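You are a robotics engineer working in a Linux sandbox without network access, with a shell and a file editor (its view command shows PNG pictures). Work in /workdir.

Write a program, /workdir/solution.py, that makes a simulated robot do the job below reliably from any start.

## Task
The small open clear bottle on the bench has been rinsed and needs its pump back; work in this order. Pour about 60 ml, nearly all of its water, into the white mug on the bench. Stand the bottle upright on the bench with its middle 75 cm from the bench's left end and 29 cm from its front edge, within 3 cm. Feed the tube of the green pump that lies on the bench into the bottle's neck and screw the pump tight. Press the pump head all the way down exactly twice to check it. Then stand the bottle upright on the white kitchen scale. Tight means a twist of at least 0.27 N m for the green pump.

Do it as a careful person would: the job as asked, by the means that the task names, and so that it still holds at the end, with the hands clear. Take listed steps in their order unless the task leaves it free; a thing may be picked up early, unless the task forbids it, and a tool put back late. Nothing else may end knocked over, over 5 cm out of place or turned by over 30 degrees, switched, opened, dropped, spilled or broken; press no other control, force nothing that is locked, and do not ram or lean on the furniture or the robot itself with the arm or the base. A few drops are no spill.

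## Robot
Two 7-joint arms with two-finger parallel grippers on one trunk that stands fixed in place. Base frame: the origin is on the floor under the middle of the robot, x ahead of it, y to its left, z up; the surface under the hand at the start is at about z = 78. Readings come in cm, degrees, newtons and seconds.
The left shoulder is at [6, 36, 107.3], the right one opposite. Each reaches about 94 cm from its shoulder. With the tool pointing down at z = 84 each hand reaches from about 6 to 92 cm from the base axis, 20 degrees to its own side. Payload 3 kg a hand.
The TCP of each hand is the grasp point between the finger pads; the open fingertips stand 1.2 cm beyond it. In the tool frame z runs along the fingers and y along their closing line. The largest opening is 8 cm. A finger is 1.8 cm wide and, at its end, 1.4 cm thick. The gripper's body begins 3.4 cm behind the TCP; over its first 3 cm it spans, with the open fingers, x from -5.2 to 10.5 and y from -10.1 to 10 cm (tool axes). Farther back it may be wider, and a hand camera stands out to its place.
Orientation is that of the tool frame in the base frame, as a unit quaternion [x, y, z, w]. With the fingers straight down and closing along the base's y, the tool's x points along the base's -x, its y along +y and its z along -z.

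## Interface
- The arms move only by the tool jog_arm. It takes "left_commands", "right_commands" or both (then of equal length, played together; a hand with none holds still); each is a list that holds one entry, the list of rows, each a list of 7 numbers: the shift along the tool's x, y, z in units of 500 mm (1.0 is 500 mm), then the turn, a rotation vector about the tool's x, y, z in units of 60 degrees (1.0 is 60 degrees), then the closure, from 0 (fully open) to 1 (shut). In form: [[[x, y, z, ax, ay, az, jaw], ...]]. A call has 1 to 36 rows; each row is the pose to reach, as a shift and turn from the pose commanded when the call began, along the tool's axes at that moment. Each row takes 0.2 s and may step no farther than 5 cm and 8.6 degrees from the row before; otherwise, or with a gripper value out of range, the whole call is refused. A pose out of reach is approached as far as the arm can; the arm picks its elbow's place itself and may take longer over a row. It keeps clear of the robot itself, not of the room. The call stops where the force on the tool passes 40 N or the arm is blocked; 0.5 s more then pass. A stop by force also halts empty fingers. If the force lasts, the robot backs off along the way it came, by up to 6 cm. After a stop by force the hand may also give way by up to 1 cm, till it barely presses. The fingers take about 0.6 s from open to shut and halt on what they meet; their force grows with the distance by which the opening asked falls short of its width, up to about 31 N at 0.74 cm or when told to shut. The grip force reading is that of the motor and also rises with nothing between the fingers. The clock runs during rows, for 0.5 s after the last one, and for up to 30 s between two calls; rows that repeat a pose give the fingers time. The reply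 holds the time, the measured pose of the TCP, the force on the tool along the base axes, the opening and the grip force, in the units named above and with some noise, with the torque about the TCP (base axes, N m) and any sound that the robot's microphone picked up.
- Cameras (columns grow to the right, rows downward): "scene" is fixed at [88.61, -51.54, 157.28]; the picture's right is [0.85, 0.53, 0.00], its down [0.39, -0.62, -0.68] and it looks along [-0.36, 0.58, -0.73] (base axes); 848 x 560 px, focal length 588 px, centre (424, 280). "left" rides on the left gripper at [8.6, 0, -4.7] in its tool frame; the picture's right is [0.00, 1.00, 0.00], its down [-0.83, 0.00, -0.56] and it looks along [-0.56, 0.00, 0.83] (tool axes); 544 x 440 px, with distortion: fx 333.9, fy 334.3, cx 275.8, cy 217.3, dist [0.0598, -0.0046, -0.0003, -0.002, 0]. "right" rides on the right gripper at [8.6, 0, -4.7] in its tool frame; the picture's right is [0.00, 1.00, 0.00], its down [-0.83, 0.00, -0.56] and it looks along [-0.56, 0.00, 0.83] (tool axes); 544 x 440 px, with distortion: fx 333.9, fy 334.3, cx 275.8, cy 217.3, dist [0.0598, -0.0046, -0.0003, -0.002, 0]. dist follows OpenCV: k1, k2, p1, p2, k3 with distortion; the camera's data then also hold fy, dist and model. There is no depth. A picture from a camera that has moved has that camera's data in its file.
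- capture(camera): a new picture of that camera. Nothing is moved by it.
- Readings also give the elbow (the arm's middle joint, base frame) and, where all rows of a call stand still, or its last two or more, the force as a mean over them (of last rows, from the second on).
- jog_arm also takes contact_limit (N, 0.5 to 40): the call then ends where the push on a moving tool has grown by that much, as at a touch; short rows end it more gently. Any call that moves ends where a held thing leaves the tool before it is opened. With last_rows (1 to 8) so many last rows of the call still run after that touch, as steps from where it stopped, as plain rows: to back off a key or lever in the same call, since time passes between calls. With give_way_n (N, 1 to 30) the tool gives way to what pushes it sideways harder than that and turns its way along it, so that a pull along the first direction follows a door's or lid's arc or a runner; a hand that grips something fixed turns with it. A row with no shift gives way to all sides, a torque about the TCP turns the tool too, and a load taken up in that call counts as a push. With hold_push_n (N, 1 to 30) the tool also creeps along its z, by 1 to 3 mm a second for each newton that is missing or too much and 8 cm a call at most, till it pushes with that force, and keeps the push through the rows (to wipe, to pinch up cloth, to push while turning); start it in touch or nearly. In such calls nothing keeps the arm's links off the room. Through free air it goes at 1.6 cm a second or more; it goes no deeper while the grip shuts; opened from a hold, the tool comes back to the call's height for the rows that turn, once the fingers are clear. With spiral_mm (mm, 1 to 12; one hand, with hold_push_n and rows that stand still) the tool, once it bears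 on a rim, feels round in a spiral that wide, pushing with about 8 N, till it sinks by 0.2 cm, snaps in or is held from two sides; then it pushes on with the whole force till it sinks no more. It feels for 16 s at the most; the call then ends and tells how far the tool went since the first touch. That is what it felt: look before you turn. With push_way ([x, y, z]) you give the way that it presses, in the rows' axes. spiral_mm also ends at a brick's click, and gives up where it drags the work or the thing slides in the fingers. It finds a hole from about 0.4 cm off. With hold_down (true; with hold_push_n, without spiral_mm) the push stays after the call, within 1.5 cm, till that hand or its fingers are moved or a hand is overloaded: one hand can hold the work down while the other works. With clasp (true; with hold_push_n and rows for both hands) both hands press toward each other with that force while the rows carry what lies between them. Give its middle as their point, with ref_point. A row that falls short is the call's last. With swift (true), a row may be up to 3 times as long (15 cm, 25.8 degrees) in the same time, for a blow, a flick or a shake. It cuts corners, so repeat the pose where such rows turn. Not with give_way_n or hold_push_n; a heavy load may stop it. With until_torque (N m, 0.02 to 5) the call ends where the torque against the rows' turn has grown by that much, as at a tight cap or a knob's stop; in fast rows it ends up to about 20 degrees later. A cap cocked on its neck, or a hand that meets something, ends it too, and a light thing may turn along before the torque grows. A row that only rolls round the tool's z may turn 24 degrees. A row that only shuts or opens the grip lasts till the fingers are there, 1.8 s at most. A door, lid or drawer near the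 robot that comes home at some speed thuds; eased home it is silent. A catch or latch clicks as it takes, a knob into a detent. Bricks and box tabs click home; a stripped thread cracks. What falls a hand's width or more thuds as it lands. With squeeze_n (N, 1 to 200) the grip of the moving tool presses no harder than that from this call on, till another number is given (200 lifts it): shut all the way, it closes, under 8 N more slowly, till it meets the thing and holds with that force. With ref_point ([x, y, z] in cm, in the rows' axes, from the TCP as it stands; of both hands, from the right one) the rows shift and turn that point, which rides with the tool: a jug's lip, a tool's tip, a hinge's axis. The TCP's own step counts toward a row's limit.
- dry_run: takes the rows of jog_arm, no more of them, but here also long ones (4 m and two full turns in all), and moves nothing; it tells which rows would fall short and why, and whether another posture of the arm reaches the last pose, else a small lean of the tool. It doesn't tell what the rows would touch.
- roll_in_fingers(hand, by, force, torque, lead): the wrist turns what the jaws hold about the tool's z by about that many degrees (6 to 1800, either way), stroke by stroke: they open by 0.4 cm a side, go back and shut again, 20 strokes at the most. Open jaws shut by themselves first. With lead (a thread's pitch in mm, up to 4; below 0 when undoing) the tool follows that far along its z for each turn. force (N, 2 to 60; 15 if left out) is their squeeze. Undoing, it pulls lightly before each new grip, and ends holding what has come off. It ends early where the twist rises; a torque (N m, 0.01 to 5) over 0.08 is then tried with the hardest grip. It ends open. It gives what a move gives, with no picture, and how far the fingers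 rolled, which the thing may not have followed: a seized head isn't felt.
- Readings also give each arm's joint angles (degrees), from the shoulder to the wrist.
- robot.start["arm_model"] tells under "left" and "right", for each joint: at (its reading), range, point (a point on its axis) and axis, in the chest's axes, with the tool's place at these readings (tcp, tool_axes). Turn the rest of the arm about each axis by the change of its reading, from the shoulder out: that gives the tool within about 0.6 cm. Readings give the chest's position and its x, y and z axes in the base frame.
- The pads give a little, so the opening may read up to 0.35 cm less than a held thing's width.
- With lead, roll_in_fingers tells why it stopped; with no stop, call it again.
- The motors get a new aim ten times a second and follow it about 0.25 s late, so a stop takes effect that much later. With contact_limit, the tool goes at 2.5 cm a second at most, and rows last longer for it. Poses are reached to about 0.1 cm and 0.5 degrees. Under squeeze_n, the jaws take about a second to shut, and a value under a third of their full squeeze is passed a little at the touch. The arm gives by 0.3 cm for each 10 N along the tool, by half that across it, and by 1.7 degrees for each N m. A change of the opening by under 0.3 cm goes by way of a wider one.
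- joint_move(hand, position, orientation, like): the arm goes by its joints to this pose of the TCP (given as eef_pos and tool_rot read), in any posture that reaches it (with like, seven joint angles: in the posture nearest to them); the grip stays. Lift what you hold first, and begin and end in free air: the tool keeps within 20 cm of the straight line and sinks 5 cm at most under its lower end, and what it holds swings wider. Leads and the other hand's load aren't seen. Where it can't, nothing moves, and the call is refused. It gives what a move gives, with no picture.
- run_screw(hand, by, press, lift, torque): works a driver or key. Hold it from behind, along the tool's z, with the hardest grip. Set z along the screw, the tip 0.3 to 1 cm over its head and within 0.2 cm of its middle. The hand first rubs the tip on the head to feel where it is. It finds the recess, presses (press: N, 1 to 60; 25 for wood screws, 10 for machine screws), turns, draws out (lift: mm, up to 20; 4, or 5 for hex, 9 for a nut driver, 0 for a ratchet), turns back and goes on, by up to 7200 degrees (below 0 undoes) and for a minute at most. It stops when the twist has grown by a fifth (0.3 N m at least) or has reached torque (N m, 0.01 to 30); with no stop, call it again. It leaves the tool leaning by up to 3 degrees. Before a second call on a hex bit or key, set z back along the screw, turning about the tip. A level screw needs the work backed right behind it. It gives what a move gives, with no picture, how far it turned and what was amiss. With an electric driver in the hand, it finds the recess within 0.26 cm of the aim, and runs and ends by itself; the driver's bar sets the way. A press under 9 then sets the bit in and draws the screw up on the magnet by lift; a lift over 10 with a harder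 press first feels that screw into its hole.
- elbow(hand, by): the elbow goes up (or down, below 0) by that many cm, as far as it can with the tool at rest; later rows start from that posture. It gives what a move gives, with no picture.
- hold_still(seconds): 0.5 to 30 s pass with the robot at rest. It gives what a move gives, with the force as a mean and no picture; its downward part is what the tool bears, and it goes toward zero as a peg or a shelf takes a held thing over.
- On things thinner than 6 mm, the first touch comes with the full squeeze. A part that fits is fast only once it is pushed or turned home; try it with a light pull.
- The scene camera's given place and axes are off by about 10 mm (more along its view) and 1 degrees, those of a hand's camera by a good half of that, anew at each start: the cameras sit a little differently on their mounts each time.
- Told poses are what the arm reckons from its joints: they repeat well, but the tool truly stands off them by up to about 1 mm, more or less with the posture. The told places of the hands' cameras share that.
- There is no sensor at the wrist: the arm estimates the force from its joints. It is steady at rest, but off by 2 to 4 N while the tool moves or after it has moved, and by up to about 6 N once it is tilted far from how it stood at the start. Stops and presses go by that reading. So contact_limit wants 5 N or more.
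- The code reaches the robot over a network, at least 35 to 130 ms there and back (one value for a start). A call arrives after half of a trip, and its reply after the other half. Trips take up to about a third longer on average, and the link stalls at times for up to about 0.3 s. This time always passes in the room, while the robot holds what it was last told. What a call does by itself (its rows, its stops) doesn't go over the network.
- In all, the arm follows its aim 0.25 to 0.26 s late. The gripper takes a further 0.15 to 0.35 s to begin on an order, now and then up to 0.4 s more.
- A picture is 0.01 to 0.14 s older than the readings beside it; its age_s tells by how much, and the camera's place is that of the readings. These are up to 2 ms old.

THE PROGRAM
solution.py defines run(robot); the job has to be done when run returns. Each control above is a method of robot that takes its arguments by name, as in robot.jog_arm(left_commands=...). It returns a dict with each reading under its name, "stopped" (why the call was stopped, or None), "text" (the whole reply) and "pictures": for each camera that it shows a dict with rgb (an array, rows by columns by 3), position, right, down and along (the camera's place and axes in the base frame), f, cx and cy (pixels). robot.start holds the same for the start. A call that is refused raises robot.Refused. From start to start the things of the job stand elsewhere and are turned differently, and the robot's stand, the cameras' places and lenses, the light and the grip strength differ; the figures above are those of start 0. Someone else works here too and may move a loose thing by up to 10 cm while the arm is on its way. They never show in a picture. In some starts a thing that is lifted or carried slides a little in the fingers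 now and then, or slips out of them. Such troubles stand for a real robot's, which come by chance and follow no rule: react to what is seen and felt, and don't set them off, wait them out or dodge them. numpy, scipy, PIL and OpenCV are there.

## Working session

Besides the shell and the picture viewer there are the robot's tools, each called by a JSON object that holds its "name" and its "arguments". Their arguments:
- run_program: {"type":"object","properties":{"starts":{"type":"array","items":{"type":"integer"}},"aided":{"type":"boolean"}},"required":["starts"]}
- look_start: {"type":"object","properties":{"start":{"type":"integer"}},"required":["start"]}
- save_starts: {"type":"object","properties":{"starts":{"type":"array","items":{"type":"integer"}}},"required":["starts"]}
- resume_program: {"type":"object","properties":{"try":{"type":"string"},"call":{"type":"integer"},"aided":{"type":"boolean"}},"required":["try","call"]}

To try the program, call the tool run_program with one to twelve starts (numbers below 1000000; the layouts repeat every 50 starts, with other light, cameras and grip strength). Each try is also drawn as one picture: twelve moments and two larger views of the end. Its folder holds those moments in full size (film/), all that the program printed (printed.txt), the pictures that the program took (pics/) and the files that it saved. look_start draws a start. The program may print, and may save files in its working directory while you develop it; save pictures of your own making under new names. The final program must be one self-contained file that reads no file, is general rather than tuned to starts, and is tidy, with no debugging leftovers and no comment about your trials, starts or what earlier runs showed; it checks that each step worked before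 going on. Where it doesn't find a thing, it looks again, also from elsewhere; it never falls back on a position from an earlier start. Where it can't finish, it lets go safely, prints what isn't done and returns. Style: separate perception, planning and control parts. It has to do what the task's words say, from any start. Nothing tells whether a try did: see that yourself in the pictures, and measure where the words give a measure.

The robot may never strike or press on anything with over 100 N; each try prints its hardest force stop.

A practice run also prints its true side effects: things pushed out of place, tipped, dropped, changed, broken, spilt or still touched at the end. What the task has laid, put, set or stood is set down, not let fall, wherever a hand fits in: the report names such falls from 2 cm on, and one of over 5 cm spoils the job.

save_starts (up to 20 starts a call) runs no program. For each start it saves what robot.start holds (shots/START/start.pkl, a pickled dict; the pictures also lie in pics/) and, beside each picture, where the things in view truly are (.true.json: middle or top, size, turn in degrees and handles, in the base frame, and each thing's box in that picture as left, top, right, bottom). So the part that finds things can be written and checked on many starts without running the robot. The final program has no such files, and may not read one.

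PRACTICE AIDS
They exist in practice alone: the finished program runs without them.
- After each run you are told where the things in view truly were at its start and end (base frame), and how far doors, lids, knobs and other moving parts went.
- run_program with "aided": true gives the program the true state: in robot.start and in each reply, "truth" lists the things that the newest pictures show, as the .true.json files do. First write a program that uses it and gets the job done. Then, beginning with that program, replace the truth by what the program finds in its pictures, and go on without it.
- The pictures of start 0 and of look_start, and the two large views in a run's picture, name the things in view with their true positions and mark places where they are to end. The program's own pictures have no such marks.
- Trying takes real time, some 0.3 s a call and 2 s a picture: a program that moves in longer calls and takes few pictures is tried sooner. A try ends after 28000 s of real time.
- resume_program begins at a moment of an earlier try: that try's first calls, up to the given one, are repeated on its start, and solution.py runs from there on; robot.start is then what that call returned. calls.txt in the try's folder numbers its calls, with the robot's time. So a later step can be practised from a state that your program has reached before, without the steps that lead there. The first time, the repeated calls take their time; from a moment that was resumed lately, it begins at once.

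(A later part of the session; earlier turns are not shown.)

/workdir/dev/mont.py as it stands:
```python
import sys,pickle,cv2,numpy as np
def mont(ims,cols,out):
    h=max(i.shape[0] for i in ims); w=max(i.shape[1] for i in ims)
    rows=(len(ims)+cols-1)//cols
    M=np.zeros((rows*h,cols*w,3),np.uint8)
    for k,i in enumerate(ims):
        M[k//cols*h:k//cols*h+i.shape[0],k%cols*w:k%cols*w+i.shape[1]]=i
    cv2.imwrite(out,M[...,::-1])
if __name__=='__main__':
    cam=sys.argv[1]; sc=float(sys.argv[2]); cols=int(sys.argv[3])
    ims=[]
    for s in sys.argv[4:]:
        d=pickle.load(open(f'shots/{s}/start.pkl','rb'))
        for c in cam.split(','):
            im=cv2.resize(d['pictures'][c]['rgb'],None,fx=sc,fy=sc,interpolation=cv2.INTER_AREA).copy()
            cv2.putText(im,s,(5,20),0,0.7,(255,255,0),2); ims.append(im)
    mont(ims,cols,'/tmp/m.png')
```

```bash
cd /workdir && cat dev/wrap.py dev/fake.py dev/lib.py dev/lg.sh dev/build.py; ls; ls tries 2>/dev/null | tail -20
```

```text
# ---------------- dev wrapper ----------------
import pickle as _pk, time as _time, sys as _sys, traceback as _tb
np.set_printoptions(precision=2, suppress=True, linewidth=250)
_LOG = []; _LOOKS = []; _T = {}; _ST = {'n': 0, 't': 0.0}
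def _log(*a):
    _LOG.append(' '.join(str(x) for x in a))
def _flush():
    open('log.txt', 'w').write('\n'.join(_LOG) + '\n'); _pk.dump(_LOOKS, open('looks.pk', 'wb'))
def _note(r):
    t = r.get('truth')
    if isinstance(t, dict): t = t.get('things', [])
    for x in t or []: _T[x['name']] = x
    return [x['name'] for x in t or []]
def _tr(names):
    out = []
    for n, s in (('clear bottle', 'B'), ('green pump', 'P'), ('mug', 'M'), ('kitchen scale', 'S'), ('green pump head', 'H')):
        if n in names:
            x = _T[n]; c = np.array(x['centre'])
            if n == 'mug': c = c - 1.9 * heading(x['yaw'])
            out.append(f"{s}{c} " + (f"now{x['now']}" if s == 'H' else f"y{x.get('yaw')} t{x.get('tilt')}"))
    return ' '.join(out)
def _where():
    f = _sys._getframe(2); names = []
    while f:
        if isinstance(f.f_locals.get('self'), Job) and not f.f_code.co_name.startswith('<'): names.append(f.f_code.co_name)
        f = f.f_back
    return '/'.join(names[::-1])
class _Proxy:
    def __init__(s, r): s._r = r; s.start = r.start; s.Refused = r.Refused; s._last = dict(r.start); _note(r.start)
    def __getattr__(s, name):
        def call(**k):
            _ST['n'] += 1; n = _ST['n']; w = _where()
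            r = getattr(s._r, name)(**k); names = _note(r); _ST['t'] = r.get('t', _ST['t'])
            if name != 'dry_run': s._last.update({a: b for a, b in r.items() if a not in ('pictures', 'truth')})
            if name == 'jog_arm':
                h = 'left' if 'left_commands' in k else 'right'; R = Rotation.from_quat(r[h + '_tool_rot']).as_matrix()
                o = {a: b for a, b in k.items() if not a.endswith('commands')}
                snd = [l for l in r['text'].split('\n') if l.startswith('heard')]
                _log(n, f"t{r['t']:.1f}", w, h[0].upper(), len(k[h + '_commands'][0]), o or '', np.array(r[h + '_eef_pos']), f"y{bearing(np.cross(Z, R[:, 1])):.0f} p{np.degrees(np.arctan2(-R[2, 2], R[2, 0])):.0f}",
                     'q', np.round(r[h + '_joint angles']).astype(int), 'F', r[h + '_contact_force'], 'op', r[h + '_opening'], r[h + '_finger_force'], snd or '', ('STOP ' + r['stopped'][:90]) if r['stopped'] else '')
            elif name == 'capture':
                h = k['camera']; p = {a: b for a, b in r['pictures'][h].items() if a != 'rgb'}
                _LOOKS.append(dict(n=n, where=w, hand=h, pic=p, read={a: b for a, b in s._last.items() if a not in ('pictures', 'text', 'arm_model', 'truth')}, truth=dict(_T), shown=names))
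                _log(n, 'LOOK', w, h, _tr(names))
            elif name == 'dry_run': _log(n, 'dry', w, r['text'][:200].replace('\n', ' '))
            elif k.get('seconds') != 0.5: _log(n, 'rest', w, 'TL', r['left_ft_torque'], 'TR', r['right_ft_torque'], 'FL', r['left_contact_force'], 'FR', r['right_contact_force'])
            return r
        return call
def _spy(name):
    f = globals()[name]
    def g(*a, **k):
        t = _time.process_time(); r = f(*a, **k)
        _log('     ', name, *((np.ravel(r[0]) if r[0] is not None else None, '%.2f' % r[1]) if r else (None,)), '(%.1fs)' % (_time.process_time() - t))
        if _LOOKS: _LOOKS[-1].setdefault('found', []).append((name, a[2:] if name == 'find_tube' else a[1:] if name in ('find_mouth', 'find_collar', 'find_held_pump', 'fit_bottle', 'find_capped_bottle') else a[1:3], r))
        return r
    globals()[name] = g
for _n in 'find_mount find_bench_corner find_bottle find_mouth find_mug find_scale find_pump find_collar find_capped_bottle find_held_pump find_tube'.split(): _spy(_n)
_view_of = Hand.view_of
def _view_of2(self, picture):
    v = _view_of(self, picture)
    if _LOOKS: _LOOKS[-1].update(mount=self.mount, wood=self.wood); _LOOKS[-1]['pic']['position'] = self.in_base(self.eye)
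    return v
Hand.view_of = _view_of2
_fit_bottle = fit_bottle
def fit_bottle(view, near, reach):
    r = _fit_bottle(view, near, reach)
    if reach > 2: _log('      fit_bottle', r[0], '%.2f' % r[1])
    return r
_let_go = Job.let_go
def _let_go2(self):
    e = _sys.exc_info()[1]
    if e is not None: _log('!!!!! TROUBLE', repr(e), '' if isinstance(e, Missed) else _tb.format_exc())
    _flush(); _let_go(self); _flush()
Job.let_go = _let_go2
TRIES = 3
_run = run
def run(robot):
    try: _run(_Proxy(robot))
    finally:
        _flush(); print('t', _ST['t'], 'calls', _ST['n'], 'looks', len(_LOOKS))
exec(open('/workdir/dev/lib.py').read())
import traceback
s=int(sys.argv[1]); T=layout(s); B=np.array(T['bench']['top']); GOAL=B+[-22,5,0]
W=dict(bottle=at_height(T['clear bottle']['centre'],78),mug=(np.array(T['mug']['centre'])-1.9*heading(T['mug']['yaw']))[:2],pump=np.array([B[0]-28.87,B[1]-10,180,112.]),scale=np.array([B[0]-10,B[1]+28,0.]),turn=0)
class R:
    class Refused(Exception): pass
    def __init__(r):
        r.start=pickle.load(open(f'shots/{s}/start.pkl','rb')); r.st=dict(r.start); r.t=0; r.n=0; r.hold={}
    def pose(r,h): return np.array(r.st[h+'_eef_pos']),Rotation.from_quat(r.st[h+'_tool_rot']).as_matrix()
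    def jog_arm(r,**k):
        h='left' if 'left_commands' in k else 'right'; rows=np.array(k[h+'_commands'][0]); assert len(rows)<=36
        d=np.diff(np.vstack([np.zeros(7),rows]),axis=0); assert np.linalg.norm(d[:,:3],axis=1).max()*50<5 and np.linalg.norm(d[:,3:6],axis=1).max()*60<8.6,d
        p,A=r.pose(h); q=p+A@rows[-1,:3]*50; A2=A@Rotation.from_rotvec(rows[-1,3:6]*60,degrees=True).as_matrix(); stop=None
        f=sys._getframe(2).f_back.f_code.co_name; g=sys._getframe(2).f_code.co_name
        if 'contact_limit' in k:
            floor={'set_down':q[2]+1,'seat_collar':90.9,'press_twice':95.45 if k['contact_limit']<10 else 94.35}.get(f,0)
            if q[2]<floor: q[2]=floor; stop='force'
            r.st['right_contact_force']=[0,0,k['contact_limit']+(5 if k['contact_limit']>10 else 0)]
        if 'until_torque' in k:
            W['turn']+=75
            if W['turn']>540: r.st['right_ft_torque']=[0,0,.5]; r.st['left_ft_torque']=[0,0,-.5]; stop='torque'
        jaw=rows[-1,6]
        if jaw<1: r.st['right_ft_torque']=r.st['left_ft_torque']=[0,0,0]; r.st[h+'_opening']=8*(1-jaw); r.hold.pop(h,None)
        elif r.st[h+'_opening']>4:
            r.st[h+'_opening']={'take_bottle':3.9,'press_twice':0}.get(g,2.78)
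            if g=='take_bottle': r.hold[h]=A.T@(W['bottle']+MOUTH_Z*Z-p)
        if h in r.hold: W['bottle']=q+A2@r.hold[h]-MOUTH_Z*Z
        r.st[h+'_eef_pos']=q; r.st[h+'_tool_rot']=Rotation.from_matrix(A2).as_quat(); r.t+=len(rows)*.2+.6; r.n+=1
        if len(sys.argv)>2: print(f,g,h,len(rows),q-at_height(GOAL,0),'%.0f %.0f'%(bearing(np.cross(Z,A2[:,1])),np.degrees(np.arctan2(-A2[2,2],A2[2,0]))),jaw)
        return dict(r.st,stopped=stop)
    def dry_run(r,**k): return dict(text='every row is in reach')
    def hold_still(r,seconds): r.t+=seconds; return dict(r.st)
    def capture(r,camera):
        p,A=r.pose(camera); r.looks=getattr(r,'looks',0)+1
        return dict(pictures={camera:dict(r.start['pictures'][camera],position=p+A@CAMERA,right=A@[0,1,0],down=A@[-.83,0,-.56],along=A@[-.56,0,.83])})
find_mount=lambda s:(np.zeros(4),1)
find_bench_corner=lambda v:(GOAL+[-29,75,0],0)
find_bottle=lambda v,n,r,a:(a(np.zeros((2,2))),(W['bottle'].copy(),1))[1]; fit_bottle=find_capped_bottle=lambda v,n,r,g=0:(W['bottle'].round(3),1)
find_mug=lambda v,n,r,a,s=0:(a(np.zeros((2,2))),(W['mug'],1))[1]; find_scale=lambda v,n,r,s=0:(W['scale'].copy(),1); find_pump=lambda *a:(W['pump'],1)
find_mouth=lambda v,e,a,s:(e,1); find_collar=lambda v,e,a:(e,1); find_held_pump=lambda v,t:((np.array([.05,0,.25]),np.array([-11.4,0,3.2])),1); find_tube=lambda v,b,e:(e+.01,1); fit_lying_pump=lambda v,s:(s[0],1)
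_lg=Job.let_go
def lg(self):
    if sys.exc_info()[1]: traceback.print_exc(); sys.exit()
    _lg(self)
Job.let_go=lg
r=R(); t=time.time(); run(r); print(r.t,r.n,r.looks,time.time()-t)
import sys,pickle,glob,os,time
sys.path.insert(0,'/workdir/dev')
from mont import mont
for _f in sorted(glob.glob('/workdir/dev/parts/*.py')): exec(compile(open(_f).read(),_f,'exec'))
np.set_printoptions(precision=2,suppress=True,linewidth=200)
def raw(d,n):
    r=pickle.load(open(f'{d}/{n}.pkl','rb')); rd=r['read']; p=r['pic']
    h='left' if np.linalg.norm(p['position']-np.array(rd['left_eef_pos']))<11 else 'right'
    R=Rotation.from_quat(rd[h+'_tool_rot']).as_matrix()
    return p,h,(np.array(p['position'])-R@[8.56,0,-4.67],R),rd[h+'_opening'],r['truth']
_M={}
def mounts(d):
    if d not in _M:
        f=d+'/mounts.pk'
        if not os.path.exists(f):
            S={'left':[],'right':[]}
            for g in sorted(glob.glob(d+'/*.pkl')):
                try: p,h,pose,op,_=raw(d,os.path.basename(g)[:-4])
                except Exception: continue
                if op>7.8 and 'fy' in p: S[h].append((p,pose,op))
            pickle.dump({h:find_mount(S[h][:4])[0] for h in S if S[h]},open(f,'wb'))
        _M[d]=pickle.load(open(f,'rb'))
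    return _M[d]
def view(d,n,md=None):
    p,h,pose,op,T=raw(d,n); v=View(p,mounts(md or d)[h]); v.tool=pose; v.truth=T; v.hand=h; v.opening=op; return v
def canvas(v,sc=1,box=None,gamma=.7):
    u0,v0,u1,v1=box or (0,0,v.rgb.shape[1],v.rgb.shape[0])
    M=np.array([[sc,0,(.5-u0)*sc-.5],[0,sc,(.5-v0)*sc-.5]])
    im=cv2.warpAffine((255*(v.rgb/255)**gamma).astype(np.uint8),M,(int((u1-u0)*sc),int((v1-v0)*sc)),flags=cv2.INTER_CUBIC)
    def draw(P,col=(255,0,0),r=1):
        for u in v.project(np.asarray(P).reshape(-1,3)):
            q=M@[u[0],u[1],1]
            if abs(q).max()<5000: cv2.circle(im,(int(round(q[0])),int(round(q[1]))),r,col,-1)
    return im,draw
def label(im,t): cv2.putText(im,t,(4,18),0,.55,(255,255,0),2); return im
R9=sorted(glob.glob('/workdir/runs/009*'))
import json
def layout(s):
    T={}
    for f in glob.glob(f'/workdir/shots/{int(s)%50}/pics/*.true.json'):
        for t in json.load(open(f))['things']: T[t['name']]=t
    return T
def shot(s,c): return pickle.load(open(f'/workdir/shots/{s}/start.pkl','rb'))['pictures'][c]
def view(d,n,md=None,wood=None):
    p,h,pose,op,T=raw(d,n); v=View(p,mounts(md or d)[h],wood); v.tool=pose; v.truth=T; v.hand=h; v.opening=op; hide_fingers(v,pose,op); return v
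def looks(d):
    Ls=pickle.load(open(f'{d}/looks.pk','rb')); fs=sorted((f for f in glob.glob(d+'/pics/*.png') if not os.path.basename(f).startswith('000_')),key=lambda f:int(os.path.basename(f).split('_')[0]))
    for L,f in zip(Ls,fs): L['file']=f
    return Ls
def lview(d,L,mount=None):
    if not isinstance(L,dict): L=[x for x in looks(d) if x['n']==L][0]
    h=L['hand']; p=dict(L['pic'],rgb=cv2.imread(L['file'])[...,::-1]); rd=L['read']
    v=View(p,L['mount'] if mount is None else mount,L['wood']); v.L=L; v.truth=L['truth']; v.hand=h; v.opening=rd[h+'_opening']; v.picture=p
    v.poses={k:(np.array(rd[k+'_eef_pos']),Rotation.from_quat(rd[k+'_tool_rot']).as_matrix()) for k in ('left','right')}
    v.tool=v.poses[h]; hide_fingers(v,v.tool,v.opening); return v
#!/bin/bash
# lg.sh run_start from to : compact log of calls from..to
awk -v a=$2 -v b=$3 '{ if ($1 ~ /^[0-9]+$/) n=$1; if (n>=a && n<=b) print }' /workdir/runs/$1/log.txt | grep -v find_mount | sed -E 's/ ([MS])\[[^]]*\] y[-0-9.]+ t[0-9]+//g; s/ [a-z_]+\/([a-z_]+\/)*([a-z_]+) / \2 /; s/ q \[[^]]*\]/'"${4:+&}"'/; s/stopped in row/row/; s/ \([0-9.]+s\)//; s/  +/ /g; s/squeeze_n/sq/; s/contact_limit/cl/' | cut -c1-${W:-190}
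import sys,glob
heads={'a':'Geometry and camera model','b':'Perception','d':'Planning','e':'Control'}
doc=open('/workdir/dev/doc.txt').read()
out=doc
for f in sorted(glob.glob('/workdir/dev/parts/*.py')):
    k=f.split('/')[-1][0]; s=open(f).read()
    if k in heads and k!='a': s='\n\n# '+'-'*116+'\n# '+heads[k]+'\n# '+'-'*116+'\n\n'+s.lstrip('\n')
    out+=s
if 'dev' in sys.argv: out+=open('/workdir/dev/wrap.py').read()
for a in sys.argv[2:]: out+=open(a).read()
open('/workdir/solution.py','w').write(out); compile(out,'solution.py','exec'); print(len(out.split('\n')),'lines')
dev
pics
runs
shots
solution.py
start0
```

```bash
cd /workdir && ls runs | tr '\n' ' '; echo; cat /tmp/a.py; ls -la /tmp/items.pk; grep -n "screw_tight" runs/011_start50/log.txt | head -60 | cut -c1-260
```

```text
003_start0 004_start0 005_start0 006_start0 007_start0 008_start0 009_start51 009_start52 009_start53 009_start54 009_start55 009_start56 009_start57 009_start58 009_start65 009_start71 009_start73 009_start77 010_start50 010_start51 010_start60 011_start50 011_start51 011_start55 011_start56 011_start60 011_start73 
exec(open('/workdir/dev/lib.py').read())
items=pickle.load(open('/tmp/items.pk','rb'))
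for d,L,f in items:
    T=L['truth']['clear bottle']; v=lview(d,L); tcp,A=v.tool; up=f[1][1]
    held=v.opening<6; t=time.time()
    exp=tcp+(up@[.3,0,6.3 if 'pour' in L['where'] or L['hand']=='right' else 6.55])
    (m,lean),q=find_mouth(v,exp,up,[.9,.16,1.2,12] if held else [.9,.9,.4,0]); t=time.time()-t
    ax=up@turn(Y,lean)@Z; err=m-6.39*ax-T['centre']
    print(d[-2:],L['n'],L['hand'][0],v.opening,'lean %.1f'%lean,'tilt %.1f'%np.degrees(np.arccos(ax[2])),T['tilt'],'err',err,'old',(f[2][0]-m).round(2),'%.2f %.2f'%(q,f[2][1]),'%.1fs'%t)
-rw-r--r-- 1 agent agent 225116 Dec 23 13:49 /tmp/items.pk
122:109 LOOK screw_tight/see_collar/follow_mouth/see_mouth left B[60.6 -5.  84.4] y-100.0 t0 P[60.6 -5.1 85.6] y127.0 t0 M[86.7  -8.52 82.7 ] y-81.0 t0 S[73.  18.  78.9] y-90.0 t0 H[60.9 -4.6 94.1] now-0.0
124:110 t147.2 screw_tight R 15 {'until_torque': 0.3, 'squeeze_n': 30} [60.48 -5.23 90.88] y50 p15 q [ 14  22  10 129 145  48  14] F [0.2, 6.1, 3.7] op 2.74 33.4  
125:111 rest screw_tight/twist TL [-0.76, -0.26, -0.04] TR [-0.22, 0.1, -0.4] FL [-3.1, 1.8, -2.1] FR [0.8, 4.9, 4.1]
126:112 t149.7 screw_tight R 1 {'squeeze_n': 200} [60.46 -5.25 90.85] y51 p15 q [ 14  22  10 129 145  48  14] F [-0.4, 5.2, 2.6] op 4.65 0.0  
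127:113 rest screw_tight/twist TL [-0.67, -0.2, 0.0] TR [-0.18, 0.08, -0.36] FL [-1.0, 2.4, -1.6] FR [-0.1, 5.4, 2.9]
128:114 t153.8 screw_tight R 11  [60.72 -5.25 90.73] y125 p14 q [ 9 47  3 88 61 95 42] F [-2.9, 2.8, -1.1] op 4.65 0.0  
129:116 LOOK screw_tight/see_collar/follow_mouth/see_mouth left B[60.6 -5.  84.4] y-100.0 t0 P[60.6 -5.  85.6] y54.0 t0 M[86.7  -8.52 82.7 ] y-81.0 t0 S[73.  18.  78.9] y-90.0 t0 H[61.1 -5.2 94.1] now-0.0
131:117 t156.7 screw_tight R 1 {'squeeze_n': 30} [60.74 -5.21 90.77] y125 p14 q [ 9 46  3 88 62 95 42] F [-4.3, 2.5, -2.2] op 2.77 33.1  
132:118 t160.2 screw_tight R 15 {'until_torque': 0.3, 'squeeze_n': 30} [60.52 -5.2  90.74] y51 p14 q [ 13  22  11 129 146  48  13] F [-0.8, 5.2, 0.1] op 2.77 33.3  
133:119 rest screw_tight/twist TL [-0.49, -0.09, -0.07] TR [-0.04, 0.05, -0.41] FL [-1.9, 1.6, -0.4] FR [0.2, 4.0, 0.1]
134:120 t162.7 screw_tight R 1 {'squeeze_n': 200} [60.5  -5.15 90.73] y50 p14 q [ 13  22  11 129 146  48  13] F [-1.7, 5.2, 0.8] op 4.65 0.0  
135:121 rest screw_tight/twist TL [-0.49, -0.12, -0.06] TR [-0.07, 0.03, -0.45] FL [-0.5, 0.6, -0.4] FR [-1.5, 5.1, 0.7]
136:122 t166.8 screw_tight R 11  [60.74 -5.24 90.69] y125 p14 q [ 9 47  4 88 61 95 42] F [-0.9, 1.8, -2.5] op 4.65 0.1  
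137:124 LOOK screw_tight/see_collar/follow_mouth/see_mouth left B[60.6 -5.  84.4] y-99.0 t1 P[60.6 -5.  85.5] y-21.0 t1 M[86.7  -8.52 82.7 ] y-81.0 t0 S[73.  18.  78.9] y-90.0 t0 H[60.6 -5.6 94. ] now-0.0
139:125 t169.7 screw_tight R 1 {'squeeze_n': 30} [60.76 -5.23 90.73] y125 p14 q [ 8 47  4 88 61 95 42] F [-3.5, 0.2, -4.3] op 2.77 32.9  
140:126 t173.3 screw_tight R 15 {'until_torque': 0.3, 'squeeze_n': 30} [60.5  -5.24 90.69] y50 p14 q [ 12  22  12 129 146  48  13] F [0.0, 4.9, -0.2] op 2.77 33.3  
141:127 rest screw_tight/twist TL [-0.47, -0.3, 0.01] TR [0.02, -0.04, -0.51] FL [-3.4, 2.5, -0.5] FR [0.2, 4.6, 0.2]
142:128 t175.8 screw_tight R 1 {'squeeze_n': 200} [60.48 -5.21 90.68] y50 p14 q [ 12  22  12 129 146  48  13] F [-1.3, 5.3, 0.0] op 4.69 0.1  
143:129 rest screw_tight/twist TL [-0.51, -0.28, -0.1] TR [0.05, -0.07, -0.5] FL [-0.2, 2.2, -0.7] FR [-1.3, 5.4, 0.2]
144:130 t179.9 screw_tight R 11  [60.81 -5.24 90.66] y126 p14 q [ 8 47  5 87 60 95 42] F [-2.3, 2.5, -3.0] op 4.69 0.2  
145:132 LOOK screw_tight/see_collar/follow_mouth/see_mouth left B[60.6 -5.  84.4] y-99.0 t1 P[60.6 -5.  85.4] y-96.0 t1 M[86.7  -8.52 82.7 ] y-81.0 t0 S[73.  18.  78.9] y-90.0 t0 H[60.2 -5.3 93.9] now-0.0
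147:133 t182.5 screw_tight R 1 {'squeeze_n': 30} [60.77 -5.25 90.67] y126 p14 q [ 8 47  5 87 60 95 42] F [-2.5, 1.9, -3.6] op 2.77 33.6  
148:134 t186.1 screw_tight R 15 {'until_torque': 0.3, 'squeeze_n': 30} [60.52 -5.26 90.61] y51 p14 q [ 11  22  13 129 145  48  12] F [-0.7, 5.3, 1.7] op 2.77 32.9  
149:135 rest screw_tight/twist TL [-0.38, -0.09, 0.02] TR [-0.34, 0.32, -0.44] FL [-0.9, 3.1, -0.6] FR [-0.3, 4.2, 1.7]
150:136 t188.7 screw_tight R 1 {'squeeze_n': 200} [60.51 -5.22 90.61] y51 p14 q [ 11  23  13 129 145  48  12] F [-0.3, 4.8, 2.1] op 4.69 0.0  
151:137 rest screw_tight/twist TL [-0.36, -0.01, -0.07] TR [-0.43, 0.2, -0.43] FL [-0.3, 2.1, -0.3] FR [-0.3, 4.9, 2.0]
152:138 t192.8 screw_tight R 11  [60.88 -5.17 90.61] y126 p14 q [ 8 47  5 87 60 94 42] F [-3.2, 1.8, -0.8] op 4.69 0.0  
153:140 LOOK screw_tight/see_collar/follow_mouth/see_mouth left B[60.6 -5.  84.4] y-99.0 t1 P[60.6 -5.  85.4] y-171.0 t1 M[86.7  -8.52 82.7 ] y-81.0 t0 S[73.  18.  78.9] y-90.0 t0 H[60.4 -4.6 93.9] now-0.0
155:141 t195.8 screw_tight R 1 {'squeeze_n': 30} [60.8  -5.22 90.61] y125 p14 q [ 7 47  5 88 60 94 42] F [-4.1, 0.8, -0.2] op 2.77 33.1  
156:142 t199.3 screw_tight R 15 {'until_torque': 0.3, 'squeeze_n': 30} [60.49 -5.28 90.54] y50 p14 q [ 10  23  14 129 146  48  12] F [-2.2, 3.8, 0.7] op 2.77 32.8  
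157:143 rest screw_tight/twist TL [-0.57, -0.27, 0.02] TR [0.05, 0.1, -0.35] FL [0.2, 3.9, -0.4] FR [-2.0, 2.6, 0.1]
158:144 t201.8 screw_tight R 1 {'squeeze_n': 200} [60.55 -5.19 90.55] y50 p14 q [ 10  23  14 129 146  48  12] F [-1.5, 3.9, 1.0] op 4.69 0.0  
159:145 rest screw_tight/twist TL [-0.47, -0.03, 0.0] TR [-0.14, -0.04, -0.41] FL [-0.3, 3.0, 0.3] FR [-1.7, 3.8, 1.2]
160:146 t205.9 screw_tight R 11  [60.81 -5.24 90.53] y126 p14 q [ 6 47  8 87 59 94 42] F [-3.1, 2.7, -1.3] op 4.69 0.0  
161:148 LOOK screw_tight/see_collar/follow_mouth/see_mouth left B[60.6 -5.  84.4] y-99.0 t1 P[60.6 -5.  85.3] y114.0 t1 M[86.7  -8.52 82.7 ] y-81.0 t0 S[73.  18.  78.9] y-90.0 t0 H[61.  -4.7 93.8] now-0.0
163:149 t208.8 screw_tight R 1 {'squeeze_n': 30} [60.77 -5.25 90.49] y126 p14 q [ 6 47  8 87 59 94 42] F [-3.4, 1.3, -0.3] op 2.81 33.5  
164:150 t212.4 screw_tight R 15 {'until_torque': 0.3, 'squeeze_n': 30} [60.59 -5.25 90.41] y51 p14 q [ 10  23  14 128 145  48  12] F [-2.3, 3.0, 1.7] op 2.77 32.5  
165:151 rest screw_tight/twist TL [-0.68, -0.13, 0.05] TR [-0.23, 0.09, -0.51] FL [-0.2, 4.7, -1.5] FR [-2.0, 2.5, 2.1]
166:152 t214.7 screw_tight R 1 {'squeeze_n': 200} [60.56 -5.12 90.42] y51 p14 q [ 10  23  14 128 145  48  11] F [-2.6, 3.9, 2.1] op 4.69 0.0  
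167:153 rest screw_tight/twist TL [-0.6, -0.23, -0.01] TR [-0.23, 0.01, -0.66] FL [-0.7, 3.1, -1.3] FR [-2.7, 4.3, 1.8]
168:154 t218.8 screw_tight R 11  [60.77 -5.27 90.46] y126 p14 q [ 5 48  8 87 58 94 43] F [-4.5, -0.3, -2.8] op 4.69 0.0  
169:156 LOOK screw_tight/see_collar/follow_mouth/see_mouth left B[60.6 -5.  84.4] y-99.0 t1 P[60.6 -5.  85.2] y37.0 t1 M[86.7  -8.52 82.7 ] y-81.0 t0 S[73.  18.  78.9] y-90.0 t0 H[61.1 -5.4 93.7] now-0.0
171:157 t221.7 screw_tight R 1 {'squeeze_n': 30} [60.76 -5.28 90.49] y125 p14 q [ 5 47  8 88 59 93 43] F [-4.8, -0.2, -1.5] op 2.77 33.2  
172:158 t225.2 screw_tight R 15 {'until_torque': 0.3, 'squeeze_n': 30} [60.46 -5.25 90.43] y51 p14 q [  9  23  15 129 144  48  12] F [-0.2, 3.2, -0.1] op 2.77 32.7  
173:159 rest screw_tight/twist TL [-0.49, -0.19, 0.11] TR [-0.09, -0.12, -0.48] FL [-2.3, 2.5, -1.5] FR [-0.8, 3.4, 0.6]
174:160 t227.7 screw_tight R 1 {'squeeze_n': 200} [60.44 -5.2  90.43] y50 p14 q [  9  23  15 129 146  48  11] F [-2.0, 4.0, 0.2] op 4.69 0.0  
175:161 rest screw_tight/twist TL [-0.4, 0.02, 0.02] TR [-0.04, -0.19, -0.56] FL [-1.8, 2.5, -0.4] FR [-1.7, 4.3, 0.2]
176:162 t231.8 screw_tight R 11  [60.81 -5.18 90.45] y126 p14 q [ 5 48  8 87 58 93 43] F [-3.0, 1.2, -3.6] op 4.69 0.0  
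177:164 LOOK screw_tight/see_collar/follow_mouth/see_mouth left B[60.6 -5.  84.4] y-99.0 t1 P[60.6 -5.  85.2] y-38.0 t1 M[86.7  -8.52 82.7 ] y-81.0 t0 S[73.  18.  78.9] y-90.0 t0 H[60.5 -5.6 93.7] now-0.0
179:165 t234.4 screw_tight R 1 {'squeeze_n': 30} [60.83 -5.23 90.45] y126 p14 q [ 5 48  8 87 58 93 43] F [-6.1, 0.2, -2.5] op 2.77 32.4  
180:166 t235.7 screw_tight R 15 {'until_torque': 0.3, 'squeeze_n': 30} [60.72 -5.29 90.46] y115 p14 q [ 4 42  9 97 66 85 41] F [-3.1, 0.2, -1.8] op 2.77 33.3  STOP stopped in row 3 (right hand): the torque grew by the amount asked; the commanded pose is 
181:167 rest screw_tight/twist TL [-0.55, -0.25, 0.11] TR [0.02, 0.05, -0.34] FL [-0.4, 2.1, -1.1] FR [-2.2, 0.9, -1.4]
182:168 t238.0 screw_tight R 1 {'squeeze_n': 200} [60.73 -5.27 90.46] y116 p14 q [ 4 42  9 97 66 85 41] F [-2.6, 1.2, -1.8] op 4.69 0.0  
183:169 rest screw_tight/twist TL [-0.57, -0.08, -0.06] TR [0.08, 0.05, -0.23] FL [-0.9, 2.3, -1.1] FR [-3.1, 1.4, -2.3]
184:170 t240.3 screw_tight R 2  [60.75 -5.28 90.27] y125 p14 q [ 5 48  9 88 58 93 42] F [-3.5, 0.3, -0.6] op 4.69 0.1  
185:172 LOOK screw_tight/see_collar/follow_mouth/see_mouth left B[60.6 -5.  84.4] y-99.0 t1 P[60.6 -5.  85.2] y-48.0 t1 M[86.7  -8.52 82.7 ] y-81.0 t0 S[73.  18.  78.9] y-90.0 t0 H[60.4 -5.6 93.6] now-0.0
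187:173 t243.2 screw_tight R 1 {'squeeze_n': 30} [60.77 -5.28 90.31] y125 p14 q [ 5 47  9 88 58 93 43] F [-3.2, 0.0, -0.5] op 2.77 33.1  
188:174 t244.3 screw_tight R 15 {'until_torque': 0.3, 'squeeze_n': 30} [60.67 -5.32 90.33] y118 p14 q [ 4 44  9 95 63 87 42] F [-4.1, 1.0, -1.5] op 2.77 32.8  STOP stopped in row 3 (right hand): the torque grew by the amount asked; the commanded pose is 
189:175 rest screw_tight/twist TL [-0.56, -0.1, 0.24] TR [-0.09, 0.1, -0.38] FL [-0.7, 2.9, -1.7] FR [-3.9, 1.2, -1.6]
190:176 t246.8 screw_tight R 1 {'squeeze_n': 200} [60.74 -5.25 90.34] y119 p14 q [ 4 44  9 94 63 87 42] F [-3.5, 1.8, -1.1] op 4.69 0.1  
```

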